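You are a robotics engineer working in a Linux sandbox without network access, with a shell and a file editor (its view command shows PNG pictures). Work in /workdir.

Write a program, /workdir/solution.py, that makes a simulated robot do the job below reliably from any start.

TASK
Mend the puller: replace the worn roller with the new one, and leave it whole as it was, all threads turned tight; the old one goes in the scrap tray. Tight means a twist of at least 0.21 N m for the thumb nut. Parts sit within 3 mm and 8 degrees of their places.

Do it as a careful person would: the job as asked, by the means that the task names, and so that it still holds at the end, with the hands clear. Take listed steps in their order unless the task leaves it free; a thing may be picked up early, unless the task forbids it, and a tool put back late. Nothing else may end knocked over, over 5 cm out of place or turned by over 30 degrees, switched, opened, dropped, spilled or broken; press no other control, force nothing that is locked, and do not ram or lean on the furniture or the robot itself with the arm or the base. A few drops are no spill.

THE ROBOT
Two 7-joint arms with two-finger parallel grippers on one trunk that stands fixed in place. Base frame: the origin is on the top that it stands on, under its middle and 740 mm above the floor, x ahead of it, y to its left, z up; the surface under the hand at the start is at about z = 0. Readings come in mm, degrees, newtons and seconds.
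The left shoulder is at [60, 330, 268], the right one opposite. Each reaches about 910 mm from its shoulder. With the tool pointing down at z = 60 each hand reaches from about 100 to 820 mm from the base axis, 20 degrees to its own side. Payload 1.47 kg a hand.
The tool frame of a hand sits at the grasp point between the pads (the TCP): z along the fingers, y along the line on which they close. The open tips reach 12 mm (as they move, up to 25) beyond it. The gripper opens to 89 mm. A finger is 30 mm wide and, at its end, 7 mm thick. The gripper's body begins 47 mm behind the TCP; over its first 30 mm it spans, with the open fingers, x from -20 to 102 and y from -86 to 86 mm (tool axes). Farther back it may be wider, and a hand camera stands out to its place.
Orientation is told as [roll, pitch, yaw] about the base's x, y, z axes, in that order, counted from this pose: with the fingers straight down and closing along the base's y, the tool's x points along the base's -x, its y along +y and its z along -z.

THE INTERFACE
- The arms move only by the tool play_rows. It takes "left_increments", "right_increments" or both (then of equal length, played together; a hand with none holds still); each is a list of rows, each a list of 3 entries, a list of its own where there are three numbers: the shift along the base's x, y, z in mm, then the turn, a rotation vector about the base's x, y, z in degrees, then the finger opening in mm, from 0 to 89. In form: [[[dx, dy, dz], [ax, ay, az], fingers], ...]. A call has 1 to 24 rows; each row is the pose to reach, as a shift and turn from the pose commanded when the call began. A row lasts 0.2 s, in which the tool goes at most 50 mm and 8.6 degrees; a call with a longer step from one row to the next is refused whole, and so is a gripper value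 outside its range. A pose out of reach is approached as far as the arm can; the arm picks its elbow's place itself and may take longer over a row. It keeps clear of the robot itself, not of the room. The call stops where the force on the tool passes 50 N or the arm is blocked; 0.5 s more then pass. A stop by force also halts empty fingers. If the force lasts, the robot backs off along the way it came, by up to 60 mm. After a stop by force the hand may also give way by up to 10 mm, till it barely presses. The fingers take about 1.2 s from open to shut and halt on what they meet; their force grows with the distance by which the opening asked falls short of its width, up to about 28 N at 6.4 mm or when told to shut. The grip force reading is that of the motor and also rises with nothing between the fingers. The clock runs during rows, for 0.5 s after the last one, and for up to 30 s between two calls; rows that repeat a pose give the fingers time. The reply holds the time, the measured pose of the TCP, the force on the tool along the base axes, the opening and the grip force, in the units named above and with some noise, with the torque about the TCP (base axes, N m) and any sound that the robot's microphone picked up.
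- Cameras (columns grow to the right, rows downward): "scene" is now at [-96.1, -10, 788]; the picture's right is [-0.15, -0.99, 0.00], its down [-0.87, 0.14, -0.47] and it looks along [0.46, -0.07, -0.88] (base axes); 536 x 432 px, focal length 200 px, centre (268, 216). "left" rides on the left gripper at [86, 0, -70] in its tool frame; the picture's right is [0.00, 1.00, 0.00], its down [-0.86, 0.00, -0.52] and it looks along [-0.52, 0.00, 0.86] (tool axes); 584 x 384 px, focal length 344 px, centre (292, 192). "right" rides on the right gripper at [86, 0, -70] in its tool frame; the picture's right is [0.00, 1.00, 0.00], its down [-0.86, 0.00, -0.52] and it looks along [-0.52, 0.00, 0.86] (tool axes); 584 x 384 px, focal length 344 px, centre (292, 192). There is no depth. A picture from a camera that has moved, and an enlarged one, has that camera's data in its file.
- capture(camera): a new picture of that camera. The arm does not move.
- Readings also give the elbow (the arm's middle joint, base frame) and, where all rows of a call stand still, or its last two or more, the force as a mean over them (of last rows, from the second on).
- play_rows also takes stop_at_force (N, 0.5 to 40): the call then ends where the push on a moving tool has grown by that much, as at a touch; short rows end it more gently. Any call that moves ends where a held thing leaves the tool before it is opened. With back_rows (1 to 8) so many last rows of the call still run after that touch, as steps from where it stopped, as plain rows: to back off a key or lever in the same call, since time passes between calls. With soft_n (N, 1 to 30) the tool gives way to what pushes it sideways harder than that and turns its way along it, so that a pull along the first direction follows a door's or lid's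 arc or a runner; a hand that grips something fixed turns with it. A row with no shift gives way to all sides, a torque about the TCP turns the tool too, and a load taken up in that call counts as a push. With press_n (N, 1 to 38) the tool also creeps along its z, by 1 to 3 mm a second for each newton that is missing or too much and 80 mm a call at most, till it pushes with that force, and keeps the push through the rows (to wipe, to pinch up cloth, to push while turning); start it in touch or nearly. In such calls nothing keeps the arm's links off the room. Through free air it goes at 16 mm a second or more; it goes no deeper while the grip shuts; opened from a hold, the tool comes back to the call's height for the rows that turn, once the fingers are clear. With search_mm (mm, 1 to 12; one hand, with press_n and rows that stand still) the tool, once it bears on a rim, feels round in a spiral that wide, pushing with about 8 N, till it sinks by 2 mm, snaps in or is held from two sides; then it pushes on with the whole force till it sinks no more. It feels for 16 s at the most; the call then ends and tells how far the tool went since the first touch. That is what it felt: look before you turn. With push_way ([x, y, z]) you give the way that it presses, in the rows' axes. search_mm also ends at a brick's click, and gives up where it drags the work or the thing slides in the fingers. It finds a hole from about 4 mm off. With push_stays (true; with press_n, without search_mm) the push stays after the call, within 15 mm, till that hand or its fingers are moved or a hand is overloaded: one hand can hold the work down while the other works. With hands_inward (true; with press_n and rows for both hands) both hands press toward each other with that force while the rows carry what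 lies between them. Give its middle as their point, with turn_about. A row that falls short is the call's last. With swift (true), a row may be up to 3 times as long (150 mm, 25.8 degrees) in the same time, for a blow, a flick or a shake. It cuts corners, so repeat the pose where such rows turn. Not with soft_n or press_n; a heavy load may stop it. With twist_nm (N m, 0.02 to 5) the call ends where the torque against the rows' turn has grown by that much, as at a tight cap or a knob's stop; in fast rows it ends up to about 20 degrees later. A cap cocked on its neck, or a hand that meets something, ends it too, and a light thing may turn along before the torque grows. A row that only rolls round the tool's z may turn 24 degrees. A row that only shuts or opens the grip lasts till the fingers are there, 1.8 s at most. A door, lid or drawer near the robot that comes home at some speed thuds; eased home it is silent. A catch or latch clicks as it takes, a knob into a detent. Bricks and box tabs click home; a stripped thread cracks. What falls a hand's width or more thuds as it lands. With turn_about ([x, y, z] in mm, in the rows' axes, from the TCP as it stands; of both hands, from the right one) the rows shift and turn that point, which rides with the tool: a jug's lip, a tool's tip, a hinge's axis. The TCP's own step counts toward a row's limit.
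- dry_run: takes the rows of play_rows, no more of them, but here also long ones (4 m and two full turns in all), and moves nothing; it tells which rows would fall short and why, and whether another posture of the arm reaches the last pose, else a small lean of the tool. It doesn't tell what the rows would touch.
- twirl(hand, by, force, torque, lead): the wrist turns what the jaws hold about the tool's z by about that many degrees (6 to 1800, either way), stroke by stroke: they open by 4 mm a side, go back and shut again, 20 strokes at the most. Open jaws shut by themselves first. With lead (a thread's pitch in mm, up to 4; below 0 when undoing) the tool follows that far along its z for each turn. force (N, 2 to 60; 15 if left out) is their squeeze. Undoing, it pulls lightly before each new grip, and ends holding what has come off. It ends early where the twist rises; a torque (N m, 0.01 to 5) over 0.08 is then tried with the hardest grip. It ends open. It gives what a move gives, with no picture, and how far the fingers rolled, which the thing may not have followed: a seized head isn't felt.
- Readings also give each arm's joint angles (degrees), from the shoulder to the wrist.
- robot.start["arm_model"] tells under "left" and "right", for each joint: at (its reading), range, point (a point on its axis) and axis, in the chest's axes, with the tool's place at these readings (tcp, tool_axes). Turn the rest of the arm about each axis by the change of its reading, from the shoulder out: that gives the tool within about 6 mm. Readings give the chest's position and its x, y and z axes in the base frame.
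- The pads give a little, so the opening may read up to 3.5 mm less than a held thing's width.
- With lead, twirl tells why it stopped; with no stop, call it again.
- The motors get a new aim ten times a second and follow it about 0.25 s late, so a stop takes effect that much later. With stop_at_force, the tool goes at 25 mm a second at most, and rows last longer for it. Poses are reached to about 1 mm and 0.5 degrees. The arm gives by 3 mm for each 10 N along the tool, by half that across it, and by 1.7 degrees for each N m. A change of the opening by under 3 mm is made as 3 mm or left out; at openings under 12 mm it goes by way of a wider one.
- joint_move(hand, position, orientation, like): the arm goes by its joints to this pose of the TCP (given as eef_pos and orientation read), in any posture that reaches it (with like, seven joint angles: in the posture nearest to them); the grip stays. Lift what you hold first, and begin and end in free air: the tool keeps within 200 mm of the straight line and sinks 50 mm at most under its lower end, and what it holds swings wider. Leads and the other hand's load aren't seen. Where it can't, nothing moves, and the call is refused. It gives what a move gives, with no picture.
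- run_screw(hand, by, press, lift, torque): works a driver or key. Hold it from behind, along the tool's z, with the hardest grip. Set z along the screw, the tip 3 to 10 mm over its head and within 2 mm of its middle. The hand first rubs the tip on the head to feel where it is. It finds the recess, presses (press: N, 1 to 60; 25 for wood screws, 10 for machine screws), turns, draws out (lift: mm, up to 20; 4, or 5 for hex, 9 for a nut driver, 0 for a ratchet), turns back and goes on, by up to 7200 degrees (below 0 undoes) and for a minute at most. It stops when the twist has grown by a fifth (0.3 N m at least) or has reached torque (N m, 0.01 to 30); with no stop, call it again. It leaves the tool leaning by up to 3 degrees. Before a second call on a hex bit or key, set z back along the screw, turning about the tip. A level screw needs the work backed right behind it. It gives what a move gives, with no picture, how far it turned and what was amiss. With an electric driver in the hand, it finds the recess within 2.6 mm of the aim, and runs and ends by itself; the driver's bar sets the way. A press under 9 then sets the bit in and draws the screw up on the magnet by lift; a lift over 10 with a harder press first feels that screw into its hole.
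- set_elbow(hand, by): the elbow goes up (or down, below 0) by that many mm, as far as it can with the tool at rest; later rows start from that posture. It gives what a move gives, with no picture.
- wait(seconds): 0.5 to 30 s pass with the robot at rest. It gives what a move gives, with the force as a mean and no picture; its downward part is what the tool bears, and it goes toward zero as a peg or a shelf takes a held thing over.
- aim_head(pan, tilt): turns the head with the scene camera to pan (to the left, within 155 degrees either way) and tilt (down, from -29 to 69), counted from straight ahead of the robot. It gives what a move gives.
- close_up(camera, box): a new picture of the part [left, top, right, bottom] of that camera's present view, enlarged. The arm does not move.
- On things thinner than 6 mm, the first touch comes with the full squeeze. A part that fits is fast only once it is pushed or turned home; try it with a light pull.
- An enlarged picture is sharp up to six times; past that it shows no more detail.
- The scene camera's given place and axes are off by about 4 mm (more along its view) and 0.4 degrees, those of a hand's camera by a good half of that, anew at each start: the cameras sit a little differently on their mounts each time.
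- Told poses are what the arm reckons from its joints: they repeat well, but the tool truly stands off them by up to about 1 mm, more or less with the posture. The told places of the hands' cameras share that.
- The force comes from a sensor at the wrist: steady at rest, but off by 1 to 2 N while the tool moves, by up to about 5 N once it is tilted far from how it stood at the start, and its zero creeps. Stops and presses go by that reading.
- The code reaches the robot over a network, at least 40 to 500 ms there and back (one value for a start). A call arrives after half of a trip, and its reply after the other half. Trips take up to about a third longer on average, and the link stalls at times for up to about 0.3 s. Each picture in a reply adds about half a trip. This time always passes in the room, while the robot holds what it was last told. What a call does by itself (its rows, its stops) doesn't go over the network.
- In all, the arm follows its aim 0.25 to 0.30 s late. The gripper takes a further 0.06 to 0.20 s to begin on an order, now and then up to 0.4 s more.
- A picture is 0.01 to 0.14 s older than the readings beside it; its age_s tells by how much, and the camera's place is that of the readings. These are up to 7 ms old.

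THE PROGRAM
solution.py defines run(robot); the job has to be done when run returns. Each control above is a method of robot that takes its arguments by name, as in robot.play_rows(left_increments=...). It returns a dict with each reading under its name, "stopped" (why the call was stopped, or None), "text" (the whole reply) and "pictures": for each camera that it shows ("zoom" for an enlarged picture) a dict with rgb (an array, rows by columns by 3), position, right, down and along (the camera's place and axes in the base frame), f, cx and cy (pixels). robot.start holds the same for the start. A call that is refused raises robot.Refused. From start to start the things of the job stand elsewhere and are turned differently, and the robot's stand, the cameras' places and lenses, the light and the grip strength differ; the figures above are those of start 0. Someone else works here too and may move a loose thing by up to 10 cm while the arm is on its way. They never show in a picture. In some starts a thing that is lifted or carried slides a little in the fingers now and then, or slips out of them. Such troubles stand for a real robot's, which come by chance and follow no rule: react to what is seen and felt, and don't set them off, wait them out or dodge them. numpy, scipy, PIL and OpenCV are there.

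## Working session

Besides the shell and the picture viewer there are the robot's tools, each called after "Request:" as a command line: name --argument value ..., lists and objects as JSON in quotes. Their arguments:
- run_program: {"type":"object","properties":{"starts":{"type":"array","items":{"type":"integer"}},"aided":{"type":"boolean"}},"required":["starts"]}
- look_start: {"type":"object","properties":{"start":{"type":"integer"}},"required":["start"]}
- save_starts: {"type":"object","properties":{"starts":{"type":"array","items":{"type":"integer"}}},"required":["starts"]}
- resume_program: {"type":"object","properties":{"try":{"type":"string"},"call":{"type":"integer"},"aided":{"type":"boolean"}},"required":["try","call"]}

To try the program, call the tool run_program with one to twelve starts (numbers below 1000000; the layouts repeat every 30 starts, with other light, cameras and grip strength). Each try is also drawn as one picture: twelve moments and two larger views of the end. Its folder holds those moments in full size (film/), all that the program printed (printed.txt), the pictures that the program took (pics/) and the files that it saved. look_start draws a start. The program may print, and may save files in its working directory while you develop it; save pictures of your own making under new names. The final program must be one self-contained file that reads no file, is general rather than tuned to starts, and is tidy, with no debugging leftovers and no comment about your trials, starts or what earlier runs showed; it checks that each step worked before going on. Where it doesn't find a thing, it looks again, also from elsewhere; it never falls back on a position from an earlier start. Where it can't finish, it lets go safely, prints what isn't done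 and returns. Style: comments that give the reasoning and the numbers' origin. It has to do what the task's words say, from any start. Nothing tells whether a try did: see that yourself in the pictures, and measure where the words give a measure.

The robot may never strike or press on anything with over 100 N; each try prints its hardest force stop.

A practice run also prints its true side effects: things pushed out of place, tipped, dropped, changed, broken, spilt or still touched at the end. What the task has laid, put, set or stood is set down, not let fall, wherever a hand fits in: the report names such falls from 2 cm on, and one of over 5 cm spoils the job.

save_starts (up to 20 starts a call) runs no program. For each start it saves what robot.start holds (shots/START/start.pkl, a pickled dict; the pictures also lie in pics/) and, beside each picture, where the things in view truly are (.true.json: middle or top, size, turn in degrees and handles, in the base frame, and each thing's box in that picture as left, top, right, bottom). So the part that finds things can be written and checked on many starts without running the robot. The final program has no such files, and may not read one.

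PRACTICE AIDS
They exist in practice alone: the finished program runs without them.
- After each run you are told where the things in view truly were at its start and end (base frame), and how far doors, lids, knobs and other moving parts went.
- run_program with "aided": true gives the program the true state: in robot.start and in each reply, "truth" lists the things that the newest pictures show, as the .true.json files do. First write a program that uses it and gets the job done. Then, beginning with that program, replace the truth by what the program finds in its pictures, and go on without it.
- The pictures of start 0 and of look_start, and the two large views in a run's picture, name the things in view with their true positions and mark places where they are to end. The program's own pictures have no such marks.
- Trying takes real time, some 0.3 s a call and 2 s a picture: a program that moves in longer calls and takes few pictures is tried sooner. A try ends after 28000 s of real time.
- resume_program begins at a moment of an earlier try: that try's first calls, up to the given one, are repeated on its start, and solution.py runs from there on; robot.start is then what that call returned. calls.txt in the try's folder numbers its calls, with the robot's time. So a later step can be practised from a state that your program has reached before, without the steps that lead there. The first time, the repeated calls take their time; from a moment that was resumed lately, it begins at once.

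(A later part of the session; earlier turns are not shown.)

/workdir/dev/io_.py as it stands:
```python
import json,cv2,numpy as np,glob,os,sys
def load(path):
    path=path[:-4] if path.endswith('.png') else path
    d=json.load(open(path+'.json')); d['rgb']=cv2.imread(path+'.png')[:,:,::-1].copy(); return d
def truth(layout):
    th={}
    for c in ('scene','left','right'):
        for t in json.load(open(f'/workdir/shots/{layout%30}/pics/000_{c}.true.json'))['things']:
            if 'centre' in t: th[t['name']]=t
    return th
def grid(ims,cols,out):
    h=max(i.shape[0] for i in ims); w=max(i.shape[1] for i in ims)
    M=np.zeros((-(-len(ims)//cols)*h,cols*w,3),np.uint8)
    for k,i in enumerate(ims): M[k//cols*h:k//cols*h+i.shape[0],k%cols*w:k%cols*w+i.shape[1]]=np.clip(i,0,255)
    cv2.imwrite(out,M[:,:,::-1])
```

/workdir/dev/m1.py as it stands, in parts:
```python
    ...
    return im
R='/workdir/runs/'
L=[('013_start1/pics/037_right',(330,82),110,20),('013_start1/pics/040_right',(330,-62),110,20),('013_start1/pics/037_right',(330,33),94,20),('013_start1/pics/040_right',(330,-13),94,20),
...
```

View /workdir/view/a.png

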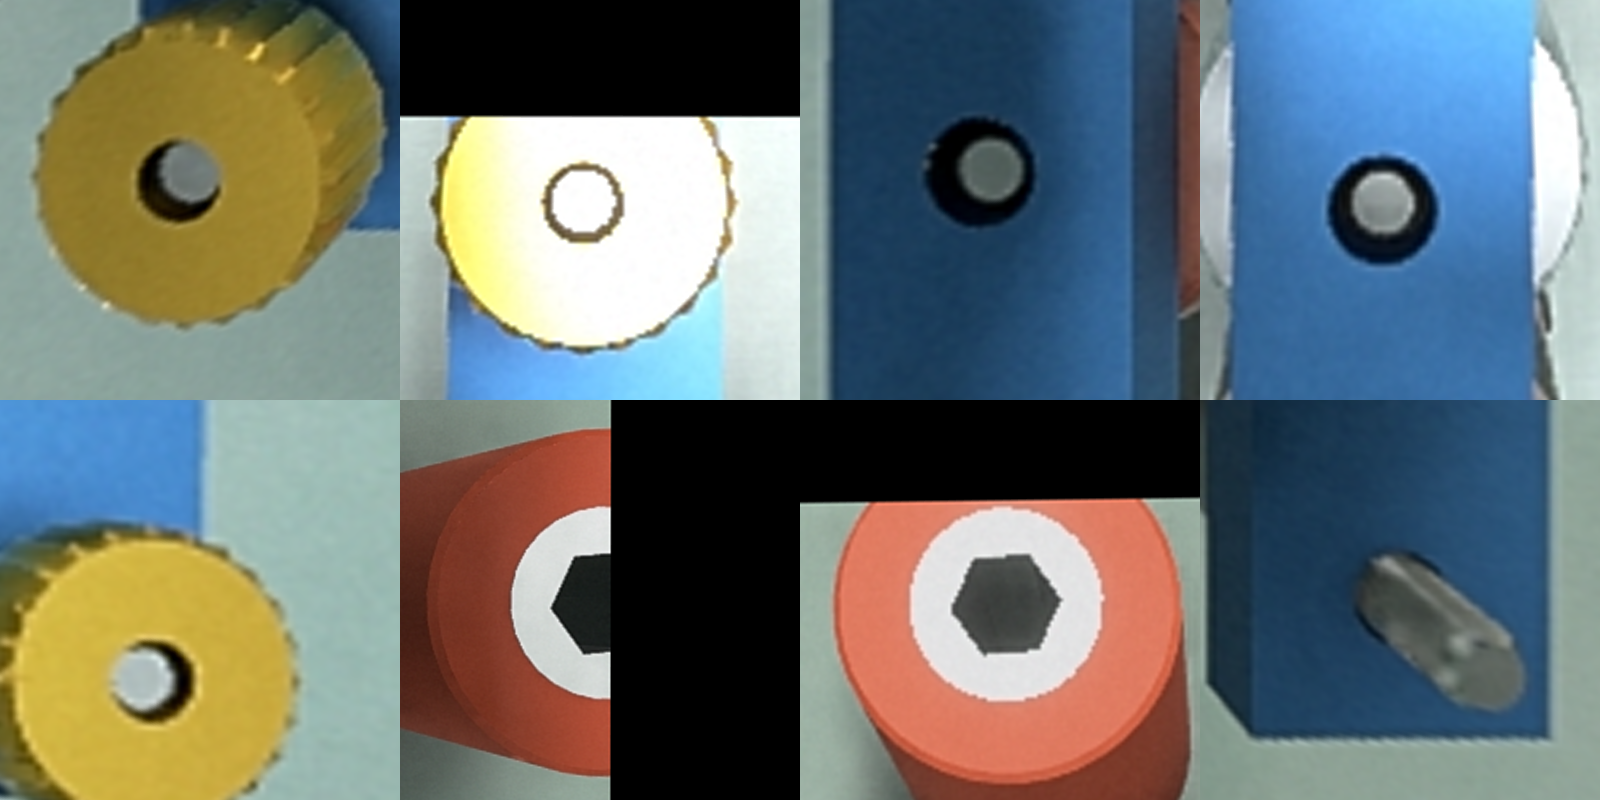

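View /workdir/view/b.png

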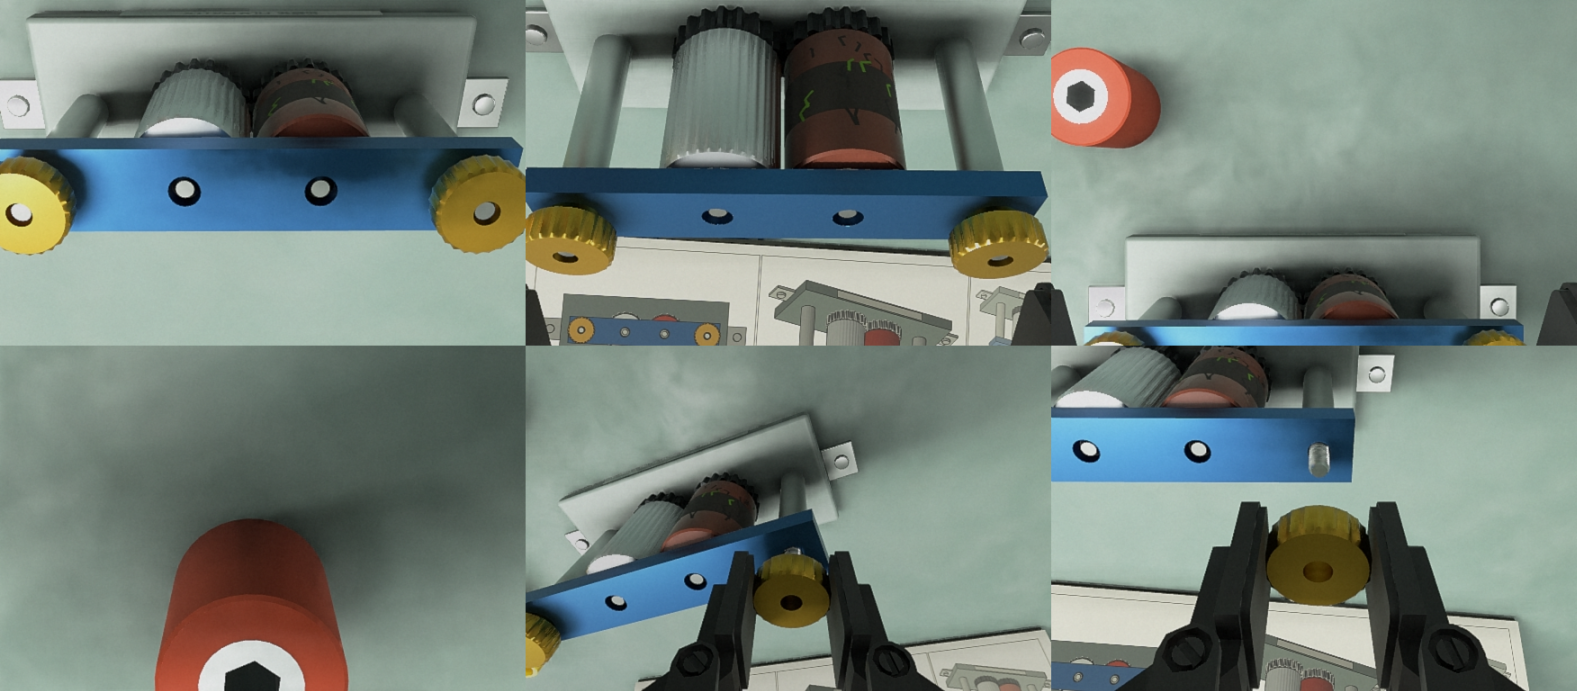

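```bash
cd /workdir; cat > src/a_head.py <<'E'
"""Mend the film puller: nuts off, bridge off, worn roller to the scrap tray, new roller on,
bridge on, nuts on and tight.

Lengths are in mm and angles in degrees, in the base frame unless said otherwise. The robot
stands on the bench, so the bench is z = 0. Only the sizes of the parts are built in; every
place is measured in pictures.
"""
import itertools
from dataclasses import dataclass, field

import cv2
import numpy as np
from scipy.spatial.transform import Rotation

E
cat > src/b_geom.py <<'E'

# ------------------------------------------------------------------------------ geometry

UP = np.array([0.0, 0.0, 1.0])


def spin(angle):
    """The turn by this angle about the vertical."""
    return Rotation.from_euler("z", angle, degrees=True)


def wrap(angle, period=360.0):
    """The angle's equivalent that is nearest to zero."""
    return (angle + period / 2) % period - period / 2


def gap(a, b):
    """Distance between two points as seen from above."""
    return float(np.hypot(a[0] - b[0], a[1] - b[1]))


@dataclass
class Pose:
    """A place and a turn. A part's origin is the middle of its top face, z out of that face.

    A hand's origin is the TCP and its turn is the orientation as the robot tells it, so its
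    z points up the wrist, its fingers close along y and its camera stands out towards -x.
    """
    at: np.ndarray
    turn: Rotation

    @staticmethod
    def level(x, y, z, yaw=0.0):
        return Pose(np.array([x, y, z], float), spin(yaw))

    @property
    def yaw(self):
        x = self.turn.apply([1, 0, 0])
        return float(np.degrees(np.arctan2(x[1], x[0])))

    @property
    def tilt(self):
        return float(np.degrees(np.arccos(np.clip(self.turn.apply(UP)[2], -1, 1))))

    def __mul__(self, other):
        return Pose(self.place(other.at), self.turn * other.turn)

    def inverse(self):
        return Pose(-self.turn.inv().apply(self.at), self.turn.inv())

    def place(self, points):
        return self.turn.apply(points) + self.at

    def raised(self, by):
        return Pose(self.at + by * UP, self.turn)

    def at_height(self, z):
        return self.raised(z - self.at[2])

    def nudged(self, step):
        """Shifted by step[:3] and turned by the rotation vector step[3:], in base axes."""
        return Pose(self.at + step[:3], Rotation.from_rotvec(step[3:], degrees=True) * self.turn)

E
cat > src/c_parts.py <<'E'

# ------------------------------------------------------------------------------ the parts
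# Sizes are measured in enlarged pictures. An outline is an array of edge samples, each a point
# and the edge's direction there, in the part's own frame.

STUD_X, SHAFT_X = 72.0, 23.0        # along the bridge, from its middle
BRIDGE_TOP, ROLLER_TOP, NUT_TOP = 94.0, 82.0, 110.0     # heights in the whole puller
PITCH = 1.25                        # M8, right-handed


def arc(radius, z=0.0, x=0.0, count=32, start=0.0, sweep=360.0):
    a = np.radians(start + sweep * (np.arange(count) + 0.5) / count)
    c, s, one = np.cos(a), np.sin(a), np.ones(count)
    return np.c_[x + radius * c, radius * s, z * one, -s, c, 0 * one]


def line(a, b, count):
    a, b = np.array(a, float), np.array(b, float)
    share = np.linspace(0.1, 0.9, count)[:, None]       # corners are blurred: keep off them
    return np.c_[a + share * (b - a), np.tile((b - a) / np.linalg.norm(b - a), (count, 1))]


def polygon(corners, spacing):
    sides = zip(corners, np.roll(corners, -1, 0))
    return np.vstack([line(a, b, max(3, int(np.linalg.norm(b - a) / spacing))) for a, b in sides])


def rectangle(length, width, z=0.0):
    return np.array([[x * length / 2, y * width / 2, z]
                     for x, y in ((1, 1), (-1, 1), (-1, -1), (1, -1))])


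def drum(radius, height):
    """Points round both ends of a cylinder."""
    return np.vstack([arc(radius, z, count=16)[:, :3] for z in (0, -height)])


@dataclass(eq=False)
class Shape:
    colour: str
    face: np.ndarray        # outline of the top face
    body: np.ndarray        # points whose hull is the part
    symmetry: float         # it looks the same after this turn; 0 for a round part

    @property
    def height(self):
        return -self.body[:, 2].min()

    @property
    def radius(self):
        return np.hypot(self.body[:, 0], self.body[:, 1]).max()


NUT = Shape("brass", np.vstack([arc(14.3, count=40), arc(4.15, count=24)]), drum(15, 16), 0)
ROLLER = Shape("red", np.vstack([arc(21.4), arc(12.0, count=40),
                                 polygon(arc(6.9, count=6, start=-30)[:, :3], 1.1)]),
               drum(22, 60), 60)
BAR = np.vstack([polygon(rectangle(172, 30), 4)] +
                [arc(5.45, x=x, count=24) for x in (-SHAFT_X, SHAFT_X)])
BRIDGE = Shape("blue", np.vstack([BAR] + [arc(4.6, x=x, count=24) for x in (-STUD_X, STUD_X)]),
               np.vstack([rectangle(172, 30, z) for z in (0, -10)]), 180)
# The whole puller from above: the nuts stand on the bridge and hide its ends.
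PULLER = Shape("blue", np.vstack([BAR[np.abs(BAR[:, 0]) < 50]] +
                                 [NUT.face + [x, 0, 16, 0, 0, 0] for x in (-STUD_X, STUD_X)]),
               np.vstack([rectangle(110, 30, z) for z in (0, -10)]), 180)
TRAY = Shape("brass", polygon(rectangle(150, 120), 5),
             np.vstack([rectangle(144, 114, z) for z in (0, -40)]), 180)

E
cat > src/d_vision.py <<'E'

# ------------------------------------------------------------------------------ seeing

# Hue from and to (degrees) and least saturation; the bench's saturation stays under 0.25.
COLOURS = {"blue": (195, 235, 0.40), "brass": (32, 66, 0.40), "red": (-15, 24, 0.33)}
# How far a fit may leave its guess (standard deviations of shift and turn); 0 holds it fixed.
STANDING = np.array([20, 20, 0, 0, 0, 20.0])
FREE = np.array([10, 10, 10, 10, 10, 20.0])
MOUNT_ERROR = np.array([3, 3, 3, 0.3, 0.3, 0.3])        # as told for the hand cameras


class View:
    """A picture and its camera; mount corrects the camera by a shift and turn in its own axes."""

    def __init__(self, picture, mount=np.zeros(6)):
        self.picture, self.mount = picture, mount
        self.rgb = np.ascontiguousarray(picture["rgb"], np.uint8)
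        axes = np.array([picture[key] for key in ("right", "down", "along")], float)
        self.eye = np.array(picture["position"], float) + mount[:3] @ axes
        self.axes = Rotation.from_rotvec(mount[3:], degrees=True).as_matrix() @ axes
        self.f = picture["f"]
        self.centre = np.array([picture["cx"], picture["cy"]]) - 0.5    # pixel middles are whole
        self.size = np.array(self.rgb.shape[1::-1])

    def project(self, points):
        local = (np.asarray(points, float) - self.eye) @ self.axes.T
        return local[..., :2] / np.maximum(local[..., 2:], 1.0) * self.f + self.centre

    def at_height(self, pixel, z):
        ray = np.append((np.asarray(pixel) - self.centre) / self.f, 1.0) @ self.axes
        return self.eye + ray * (z - self.eye[2]) / min(ray[2], -1e-3)

    def scale(self, points):
        """Pixels to the millimetre at these points."""
        return self.f / np.maximum((points - self.eye) @ self.axes[2], 1.0)

    def shows(self, pixels):
        return np.all((pixels > 2) & (pixels < self.size - 3), axis=-1)

    def sample(self, pixels, blur=0.7):
        image = cv2.GaussianBlur(self.rgb.astype(np.float32), (0, 0), blur)
        return cv2.remap(image, pixels.astype(np.float32), None, cv2.INTER_LINEAR,
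                         borderMode=cv2.BORDER_REPLICATE)

    def mask(self, colour):
        low, high, saturation = COLOURS[colour]
        h, s, v = cv2.split(cv2.cvtColor(self.rgb.astype(np.float32) / 255, cv2.COLOR_RGB2HSV))
        return ((h - low) % 360 < high - low) & (s > saturation) & (v > 0.13)

    def cover(self, points):
        """The pixels inside the hull of these points."""
        inside = np.zeros(self.rgb.shape[:2], np.uint8)
        pixels = np.clip(self.project(points), -5000, 5000).astype(np.int32)
        return cv2.fillConvexPoly(inside, cv2.convexHull(pixels), 1) > 0

    def share(self, shape, pose):
        """How much of the part's silhouette has its colour."""
        inside = self.cover(pose.place(shape.body))
        return self.mask(shape.colour)[inside].sum() / max(inside.sum(), 1)


def find_edges(view, outline, pose, reach):
    """Looks across each edge sample, up to reach mm, for the picture's nearest strong edge.

    Gives the edges' pixels, the directions of search and whether an edge was found.
    """
    points = pose.place(outline[:, :3])
    pixels = view.project(points)
    along = view.project(points + 0.1 * pose.turn.apply(outline[:, 3:])) - pixels
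    along /= np.linalg.norm(along, axis=1, keepdims=True) + 1e-9
    across = along[:, ::-1] * [1, -1]
    span = np.maximum(reach * view.scale(points), 2.0)
    ticks = np.linspace(-1, 1, 41)
    path = pixels[:, None] + (span[:, None] * ticks)[..., None] * across[:, None]
    profile = view.sample(path, max(0.7, np.median(span) / 12))
    slope = np.linalg.norm(profile[:, 2:] - profile[:, :-2], axis=2) * 10 / span[:, None]
    peak = (slope[:, 1:-1] >= slope[:, :-2]) & (slope[:, 1:-1] > slope[:, 2:])
    # The root keeps a faint edge in the right place ahead of a strong one farther off.
    best = np.argmax(peak * np.sqrt(slope[:, 1:-1]) * np.exp(-1.5 * ticks[2:-2] ** 2), axis=1)
    rows = np.arange(len(best))
    before, top, after = (slope[rows, best + k] for k in range(3))
    between = np.clip(0.5 * (after - before) / np.maximum(2 * top - before - after, 1e-6), -1, 1)
    offset = span * (ticks[best + 2] + between / 20)
    found = peak[rows, best] & (top > 3.0) & view.shows(pixels)     # grain gives slopes up to 2
    return pixels + offset[:, None] * across, across, found


def fit(views, shape, pose, freedom, mount_freedom=np.zeros(6), reaches=(3, 2, 1.2, 0.8, 0.8)):
    """Moves the part (and, if let, the camera's mount) till its outline lies on the edges seen.

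    Gives the pose, the mount and the share of the outline in view that met an edge.
    """
    sigma = np.r_[freedom, mount_freedom]
    free = np.flatnonzero(sigma)
    state = np.zeros(12)

    def misfit(state, edges):
        points = pose.nudged(state[:6]).place(shape.face[:, :3])
        moved = [View(view.picture, view.mount + state[6:]) for view in views]
        return np.concatenate([((view.project(points) - pixels) * across).sum(1)
                               for view, (pixels, across, _) in zip(moved, edges)])

    for reach in reaches:
        now = pose.nudged(state[:6])
        moved = [View(view.picture, view.mount + state[6:]) for view in views]
        edges = [find_edges(view, shape.face, now, reach) for view in moved]
        found = np.concatenate([e[2] for e in edges])
        points = now.place(shape.face[:, :3])
        slack = np.concatenate([np.maximum(0.25 * reach * view.scale(points), 0.5)
                                for view in moved])
        for _ in range(3):
            miss = misfit(state, edges) / slack
            slopes = np.stack([(misfit(state + 0.01 * np.eye(12)[k], edges) / slack - miss) / 0.01
                               for k in free], 1)
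            weight = found / (1 + miss ** 2) ** 2       # stray edges count for little
            normal = (slopes.T * weight) @ slopes + np.diag(sigma[free] ** -2.0)
            state[free] -= np.linalg.solve(normal, slopes.T @ (weight * miss)
                                           + state[free] / sigma[free] ** 2)
    shown = np.concatenate([view.shows(view.project(points)) for view in moved])
    met = found & (np.abs(misfit(state, edges)) < 2 * slack)
    # A part that is mostly out of the picture must not pass on the rest.
    quality = met.sum() / max(shown.sum(), 0.6 * len(shown))
    return pose.nudged(state[:6]), views[0].mount + state[6:], quality


def propose(view, shape, near, reach, count=6):
    """Likely poses of a part whose face lies in the plane of near, within reach of it.

    The picture is redrawn square-on to that plane, where the outline has one size throughout,
    and the directions of its edges are matched; glare and colour cast leave those alone.
    """
    step = max(shape.radius / 50, reach / 150, 0.7)
    rim = int(np.hypot(shape.face[:, 0], shape.face[:, 1]).max() / step) + 2
    half = int(reach / step) + rim
    x, y = np.meshgrid(*[np.arange(-half, half + 1) * step] * 2)
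    pixels = view.project(near.place(np.c_[x.ravel(), y.ravel(), np.zeros(x.size)]))
    pixels = pixels.reshape(*x.shape, 2)
    image = view.sample(pixels, max(0.7, 0.5 * step * view.scale(near.at)))
    slope = (cv2.Sobel(image, -1, 1, 0) + 1j * cv2.Sobel(image, -1, 0, 1)) / 8
    doubled = (slope ** 2).sum(2)       # the doubled angle is the same for both signs of an edge
    doubled *= view.shows(pixels) / (np.abs(doubled) + 6.0 ** 2)
    directions = cv2.GaussianBlur(np.dstack([doubled.real, doubled.imag]).astype(np.float32),
                                  (0, 0), 0.8)
    # Raised edges are drawn where the camera sees them against the plane.
    eye = near.inverse().place(view.eye)
    scores, yaws = [], np.arange(0, shape.symmetry or 1, np.degrees(2.5 / rim))
    for yaw in yaws:
        points, along = (spin(yaw).apply(shape.face[:, k:k + 3]) for k in (0, 3))
        flat = eye[:2] + (points[:, :2] - eye[:2]) * eye[2] / (eye[2] - points[:, 2:])
        u, v = np.clip(np.round(flat / step).astype(int) + rim, 0, 2 * rim).T
        wanted = -(along[:, 0] + 1j * along[:, 1]) ** 2 / len(along)
        template = np.zeros((2 * rim + 1, 2 * rim + 1, 2), np.float32)
        np.add.at(template, (v, u), np.c_[wanted.real, wanted.imag])
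        scores.append(cv2.matchTemplate(directions, template, cv2.TM_CCORR))
    score, turn = np.max(scores, 0), np.argmax(scores, 0)
    poses = []
    for _ in range(count):
        v, u = np.unravel_index(np.argmax(score), score.shape)
        place = (np.array([u, v]) - (half - rim)) * step
        poses.append(near * Pose.level(*place, 0, yaws[turn[v, u]]))
        cv2.circle(score, (int(u), int(v)), 4, -1, -1)
    return poses

E
cat > dev/v.py <<'E'
import sys; sys.path.insert(0,'/workdir/dev')
from io_ import *
for f in sorted(glob.glob('/workdir/src/[a-z]_*.py')): exec(compile(open(f).read(),f,'exec'))
R='/workdir/runs/'
def draw(view,shape,pose,crop=True,size=400,txt=''):
    px=view.project(pose.place(shape.face[:,:3]))
    if crop:
        c=(px.min(0)+px.max(0))/2; h=(px.max(0)-px.min(0)).max()*0.65
    else: c=view.size/2; h=view.size[0]/2
    k=size/(2*h); M=np.array([[k,0,size/2-k*c[0]],[0,k,size/2-k*c[1]]])
    im=cv2.warpAffine(view.rgb,M,(size,size),flags=cv2.INTER_CUBIC)
    for p in px: cv2.circle(im,tuple(np.clip(np.round((M@[*p,1])*16),-1e5,1e5).astype(int).tolist()),16,(255,0,255),-1,cv2.LINE_AA,4)
    cv2.putText(im,txt,(3,14),0,0.45,(0,0,0),3); cv2.putText(im,txt,(3,14),0,0.45,(255,255,255),1)
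    return im
def ps(p): return '%.2f %.2f %.2f yaw %.2f tilt %.1f'%(*p.at,p.yaw,p.tilt)
E
cat > dev/t1.py <<'E'
from v import *
import time
np.set_printoptions(precision=2,suppress=True,linewidth=200)
ims=[];M={}
for s in (1,2,3,7,10,12,16,21,22,25,27,29):
    T=truth(s); b=T['bearing bridge']['centre']
    for h in ('left','right'):
        fs=sorted(glob.glob(R+f'013_start{s}/pics/*_{h}.png'))[1:4]
        vs=[View(load(f)) for f in fs]
        t=time.time()
        singles=[]
        for v in vs:
            p=propose(v,PULLER,Pose.level(b[0]+7,b[1]-8,94),25,1)[0]
            p,_,q=fit([v],PULLER,p,STANDING); singles.append((p,q))
        c=np.mean([singles[0][0].at,singles[2][0].at],0)
        p,m,q=fit(vs,PULLER,Pose(c,singles[1][0].turn),STANDING,MOUNT_ERROR,(6,5,4,3,2,1.2,0.8,0.8))
        M[s,h]=m
        print(s,h,[f'{p.at[0]-b[0]:.1f},{p.at[1]-b[1]:.1f},{p.yaw:.1f},{q:.2f}' for p,q in singles],'|',p.at[:2]-b[:2],'%.2f'%p.yaw,m,'%.2f'%q,'%.1fs'%(time.time()-t))
        if s==1: ims+=[draw(View(v.picture,m),PULLER,p,size=530) for v in vs]
grid(ims,3,'/workdir/view/a.png')
import pickle; pickle.dump(M,open('/workdir/dev/mounts.pkl','wb'))
E
python dev/t1.py
```

```text
1 left ['-2.1,0.7,89.8,0.99', '-1.6,-0.3,89.9,0.96', '-0.4,0.6,89.8,0.95'] | [-1.27  0.42] 89.88 [-0.71 -0.53  1.77  0.08  0.05  0.03] 0.99 1.0s
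1 right ['1.8,-2.8,90.0,0.93', '-2.0,-2.6,90.0,0.99', '-1.8,1.0,90.1,0.97'] | [-0.01 -0.89] 90.03 [-1.86 -1.47  0.43 -0.03 -0.04 -0.05] 0.99 1.0s
2 left ['3.9,-1.8,89.7,1.00', '0.7,2.9,89.4,0.98', '-3.5,0.4,89.7,0.96'] | [ 0.12 -0.79] 89.72 [ 4.35 -0.12  1.04  0.24  0.2   0.2 ] 0.99 1.0s
2 right ['-0.5,-0.6,89.7,0.89', '0.2,0.9,89.6,0.95', '1.6,0.2,89.6,0.97'] | [ 0.51 -0.25] 89.74 [ 1.09  0.25  1.49 -0.17  0.01  0.  ] 0.98 1.1s
3 left ['-0.8,-2.7,89.8,0.93', '3.4,-1.2,89.9,0.88', '2.3,3.6,90.3,0.88'] | [0.67 0.27] 90.05 [-1.48  2.46  5.51 -0.08 -0.   -0.02] 0.99 1.1s
3 right ['4.0,1.0,89.9,0.96', '1.2,-3.3,90.1,0.89', '-4.1,-1.3,90.0,0.97'] | [-0.1  -0.06] 89.97 [-4.05  1.27 -1.47 -0.03 -0.   -0.03] 1.00 1.1s
7 left ['-1.5,-2.2,90.2,0.97', '0.9,-3.5,89.9,0.95', '3.0,-0.7,90.3,0.88'] | [ 0.68 -1.48] 90.13 [-1.5  -0.36  3.25  0.21  0.21  0.07] 0.99 1.1s
7 right ['0.8,-0.2,90.1,0.98', '0.6,-0.3,90.2,0.98', '0.5,0.3,90.1,1.00'] | [ 0.67 -0.05] 90.05 [-0.21  0.79 -0.85 -0.28 -0.01 -0.07] 0.99 1.1s
10 left ['0.3,0.3,89.8,0.96', '-0.6,1.7,89.8,0.90', '-1.7,1.1,90.3,0.88'] | [-0.7   0.65] 90.03 [ 0.87  0.64  3.22 -0.2  -0.04 -0.01] 0.97 1.1s
10 right ['-1.1,-0.5,90.2,0.98', '0.2,1.0,90.1,0.97', '1.8,-0.4,90.1,1.00'] | [ 0.32 -0.48] 90.14 [ 1.05  0.   -0.63  0.01 -0.12 -0.04] 0.99 1.1s
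12 left ['-0.8,2.1,90.0,0.99', '-1.6,0.1,89.9,0.95', '0.4,-1.1,90.0,0.94'] | [-0.27  0.47] 89.98 [-0.37 -0.15 -2.28 -0.3   0.06  0.03] 0.97 1.1s
12 right ['-1.9,-2.0,90.0,0.99', '-1.2,2.4,90.0,0.99', '2.7,1.5,90.0,0.99'] | [ 0.38 -0.24] 90.00 [ 2.25 -1.33 -1.72  0.   -0.03 -0.  ] 0.99 0.9s
16 left ['0.9,0.3,89.9,0.96', '-0.5,-0.3,89.9,0.92', '0.6,-0.3,89.8,0.91'] | [ 0.73 -0.47] 89.85 [-0.2  -1.73  2.01  0.28 -0.09 -0.13] 0.99 0.9s
16 right ['2.2,0.4,89.9,0.93', '1.3,-2.2,89.9,0.96', '-1.7,-1.5,90.1,1.00'] | [ 0.24 -0.56] 90.01 [-1.59  1.86 -0.65 -0.3   0.1   0.11] 0.98 1.0s
21 left ['-0.4,1.4,90.0,0.95', '-2.3,0.5,90.2,0.89', '-1.0,-1.2,90.4,0.84'] | [-0.76  0.08] 90.20 [-0.74 -0.59  2.51 -0.27 -0.33 -0.23] 0.99 1.0s
21 right ['-0.5,-0.2,89.8,0.80', '2.0,0.1,89.5,0.72', '2.5,0.2,89.9,0.78'] | [0.96 0.12] 90.09 [ 1.85  1.37 -5.08 -0.1   0.1   0.07] 0.98 1.0s
22 left ['0.6,1.7,89.9,0.98', '-1.6,1.8,89.7,0.94', '-2.0,-0.9,89.8,0.98'] | [-0.73  0.36] 89.88 [ 1.47 -0.03 -2.41 -0.24  0.06  0.04] 0.98 1.0s
22 right ['-0.4,0.9,89.9,0.85', '-0.2,0.6,90.0,0.94', '1.0,0.0,89.7,0.93'] | [0.3  0.11] 90.03 [ 0.53 -0.37  3.18 -0.01  0.   -0.01] 0.98 0.9s
25 left ['1.0,-2.3,90.0,0.99', '2.4,-0.1,89.9,0.94', '1.4,1.1,90.3,0.92'] | [ 1.17 -0.24] 90.05 [-0.18  0.39  2.85  0.23 -0.01 -0.05] 0.98 1.0s
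25 right ['0.9,1.4,89.5,0.95', '2.8,-1.1,89.5,0.90', '-0.3,-3.2,89.6,0.95'] | [ 0.31 -0.87] 89.59 [-0.79  2.33 -0.47 -0.03 -0.07 -0.  ] 0.98 1.0s
27 left ['-2.1,0.6,89.6,0.88', '-0.6,0.4,89.8,0.74', '-0.1,-0.5,89.6,0.83'] | [-1.03  0.11] 89.65 [-0.97  0.64 -3.86 -0.03  0.   -0.04] 0.99 0.9s
27 right ['-3.9,-0.1,89.8,0.85', '-0.1,4.1,89.9,0.78', '2.0,0.2,89.9,0.92'] | [-0.95  0.06] 89.97 [ 3.15  0.68 -3.    0.02  0.04  0.1 ] 0.99 1.0s
29 left ['-0.6,0.9,89.7,0.93', '-1.5,0.5,89.8,0.86', '-0.6,1.0,89.7,0.83'] | [-0.41  0.4 ] 89.97 [-0.1  -0.85  3.9  -0.01  0.01  0.06] 0.98 1.0s
29 right ['1.3,-0.0,89.8,0.92', '0.8,-1.0,89.9,0.82', '-1.1,-1.0,89.8,0.94'] | [ 0.06 -0.85] 89.86 [-0.78  1.58 -2.33 -0.28  0.12  0.05] 0.99 1.0s
```

```bash
cd /workdir; cat > dev/t2.py <<'E'
from v import *
import time,pickle
np.set_printoptions(precision=2,suppress=True,linewidth=200)
M=pickle.load(open('/workdir/dev/mounts.pkl','rb'))
ims=[]
for s in (1,2,3,7,10,12,16,21,22,25,27,29):
    T=truth(s); n=T['new roller']; b=n['centre']
    fs=sorted(glob.glob(R+f'013_start{s}/pics/*_left.png'))[4:6]
    out=[]
    for f in fs:
        v=View(load(f),M[s,'left']); t=time.time()
        ps_=propose(v,ROLLER,Pose.level(b[0]+30,b[1]-40,60),120,3)
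        res=[fit([v],ROLLER,p,STANDING) for p in ps_]
        p,_,q=res[0]
        out.append('%s %.1f q%.2f sh%.2f (2nd %.2f %.2f) %.1fs'%(p.at[:2]-b[:2],wrap(p.yaw-n['yaw'],60),q,v.share(ROLLER,p),res[1][2],v.share(ROLLER,res[1][0]),time.time()-t))
        if s in(1,3,16): ims.append(draw(v,ROLLER,p))
    b=T['scrap tray']['centre']
    v=View(load(sorted(glob.glob(R+f'013_start{s}/pics/*_right.png'))[-1]),M[s,'right'])
    p=propose(v,TRAY,Pose.level(b[0]+30,b[1]-40,40),120,3)[0]; p,_,q=fit([v],TRAY,p,STANDING,reaches=(4,3,2))
    if s in (1,3): ims.append(draw(v,TRAY,p))
    print(s,out,'tray',p.at[:2]-b[:2],'%.1f %.2f %.2f'%(p.yaw,q,v.share(TRAY,p)))
grid(ims,4,'/workdir/view/a.png')
E
python dev/t2.py
```

```text
1 ['[-0.46  0.17] -0.7 q0.98 sh0.75 (2nd 1.00 0.74) 0.3s', '[-0.74  0.2 ] -1.4 q0.95 sh0.76 (2nd 0.95 0.76) 0.3s'] tray [-0.47 -1.03] 86.1 1.00 0.89
2 ['[-0.4  -1.04] 4.2 q1.00 sh0.74 (2nd 0.98 0.74) 0.3s', '[-0.5  -0.83] -0.3 q0.98 sh0.76 (2nd 0.98 0.77) 0.3s'] tray [ 0.5  -1.24] 85.8 1.00 0.71
3 ['[0.47 0.01] -0.9 q0.99 sh0.74 (2nd 0.95 0.74) 0.3s', '[ 0.3  -0.17] -0.0 q0.95 sh0.77 (2nd 0.95 0.76) 0.3s'] tray [ 0.04 -1.09] 86.0 1.00 0.99
7 ['[ 0.34 -1.72] 1.9 q0.96 sh0.76 (2nd 0.99 0.76) 0.3s', '[ 0.14 -1.48] 0.8 q0.96 sh0.77 (2nd 0.93 0.78) 0.3s'] tray [ 0.37 -0.42] 86.2 1.00 0.84
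10 ['[-0.85  0.36] -1.3 q0.98 sh0.74 (2nd 0.98 0.74) 0.2s', '[-1.01  0.74] -0.2 q0.97 sh0.76 (2nd 0.97 0.77) 0.2s'] tray [0.05 2.93] 86.1 0.94 0.93
12 ['[-0.37  0.02] 1.2 q0.98 sh0.76 (2nd 0.99 0.75) 0.2s', '[-0.7   0.38] -0.3 q0.94 sh0.77 (2nd 0.94 0.77) 0.3s'] tray [ 0.69 -0.21] 85.9 1.00 0.75
16 ['[1.35 0.26] -1.4 q0.96 sh0.75 (2nd 0.98 0.75) 0.3s', '[1.48 0.07] -0.6 q0.97 sh0.76 (2nd 0.90 0.77) 0.2s'] tray [ 0.42 -1.4 ] 86.0 1.00 0.93
21 ['[-0.74  0.06] 0.1 q0.94 sh0.74 (2nd 0.97 0.74) 0.2s', '[-0.57  0.18] 1.3 q0.95 sh0.76 (2nd 0.96 0.76) 0.2s'] tray [ 0.87 -0.67] 86.2 1.00 0.99
22 ['[-0.52  0.18] -0.7 q0.95 sh0.74 (2nd 0.97 0.74) 0.2s', '[-0.38  0.35] 0.1 q0.98 sh0.76 (2nd 0.94 0.76) 0.2s'] tray [0.8  2.94] 86.0 0.97 0.72
25 ['[1.4  0.04] 0.4 q0.95 sh0.73 (2nd 0.97 0.74) 0.2s', '[1.28 0.18] -0.1 q0.96 sh0.75 (2nd 0.94 0.75) 0.2s'] tray [-0.25 -1.46] 85.6 1.00 0.71
27 ['[-1.1  -0.24] -2.6 q0.98 sh0.75 (2nd 0.97 0.75) 0.2s', '[-1.57 -0.53] 1.1 q0.98 sh0.76 (2nd 0.97 0.76) 0.2s'] tray [-0.89  0.47] 86.0 1.00 0.83
29 ['[0.35 0.44] 0.1 q1.00 sh0.73 (2nd 1.00 0.73) 0.2s', '[0.14 0.77] 2.0 q0.99 sh0.75 (2nd 0.98 0.75) 0.2s'] tray [0.35 1.77] 85.8 0.96 0.99
```

View /workdir/view/a.png

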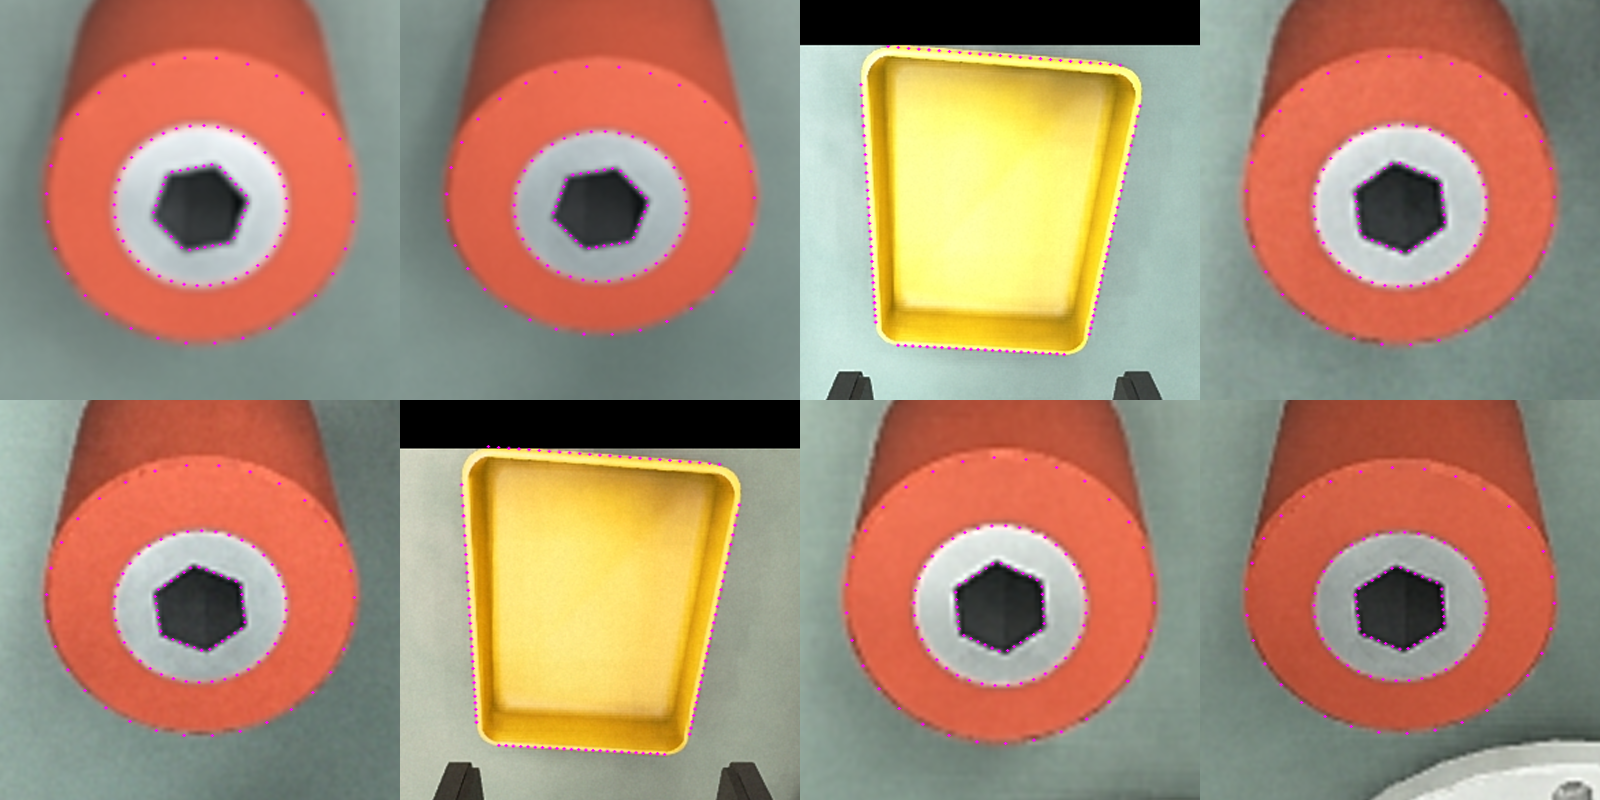

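```bash
cd /workdir; python - <<'E'
import pickle
s=pickle.load(open('shots/0/start.pkl','rb'))
print(s.keys()); print(s['arm_model']['left']); print(s['arm_model'].keys())
E
cat > dev/t3.py <<'E'
from v import *
ims=[]
for s in (1,2,3,7,10,12,16,21,22,25,27,29):
    v=View(load(sorted(glob.glob(R+f'013_start{s}/pics/*_zoom.png'))[0]))
    x,y=np.meshgrid(np.arange(850,0,-3.),np.arange(550,-550,-3.),indexing='ij')
    im=v.sample(v.project(np.dstack([x,y,0*x])))
    bench=np.median(im[(x<500)&(x>100)&(abs(y)<350)],0)
    r=im/bench
    warm=(r[...,0]/r[...,1])
    paper=(warm>1.07)&(r[...,1]>0.95)&(abs(r[...,2]/r[...,1]-1)<0.18)
    o=im.copy(); o[paper]=o[paper]*0.5+[127,0,127]
    T=truth(s)['film puller leaflet']; p=Pose.level(*T['centre'][:2],0,T['yaw'])
    for q in p.place(rectangle(420,193)): cv2.circle(o,(int((550-q[1])/3),int((850-q[0])/3)),3,(0,0,255),-1)
    ims.append(o)
grid(ims,4,'/workdir/view/a.png')
E
python dev/t3.py
```

```text
dict_keys(['stopped', 'text', 't', 'left_eef_pos', 'left_orientation', 'left_contact_force', 'left_moment', 'left_grip_width', 'left_gripper_force', 'left_joint angles', 'left_elbow', 'right_eef_pos', 'right_orientation', 'right_contact_force', 'right_moment', 'right_grip_width', 'right_gripper_force', 'right_joint angles', 'right_elbow', 'chest position', 'chest axes', 'head pan, tilt', 'pictures', 'arm_model'])
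{'at': [37.3, -14.52, -0.13, 114.19, -0.04, 80.35, -142.83], 'range': [[-175.0, 175.0], [-116.0, 118.0], [-175.0, 175.0], [-3.0, 181.0], [-175.0, 175.0], [-95.0, 178.0], [-175.0, 175.0]], 'point': [[60.0, 330.0, 0.0], [60.0, 330.0, 0.0], [1.6, 374.5, 283.7], [42.1, 343.8, 296.8], [321.5, 131.9, 315.7], [321.5, 131.9, 315.7], [382.0, 86.0, 218.7]], 'axis': [[0.0, 0.0, -1.0], [0.606, 0.7954, 0.0], [0.1994, -0.1519, -0.9681], [0.6043, 0.7967, -0.0006], [-0.7854, 0.5958, 0.168], [0.6044, 0.7967, 0.0002], [0.0002, -0.0004, 1.0]], 'slides': [False, False, False, False, False, False, False], 'tcp': [382.0, 86.1, 68.9], 'tool_axes': [[-1.0, 0.0004, 0.0002], [0.0004, 1.0, 0.0004], [-0.0002, 0.0004, -1.0]]}
dict_keys(['left', 'right'])
```

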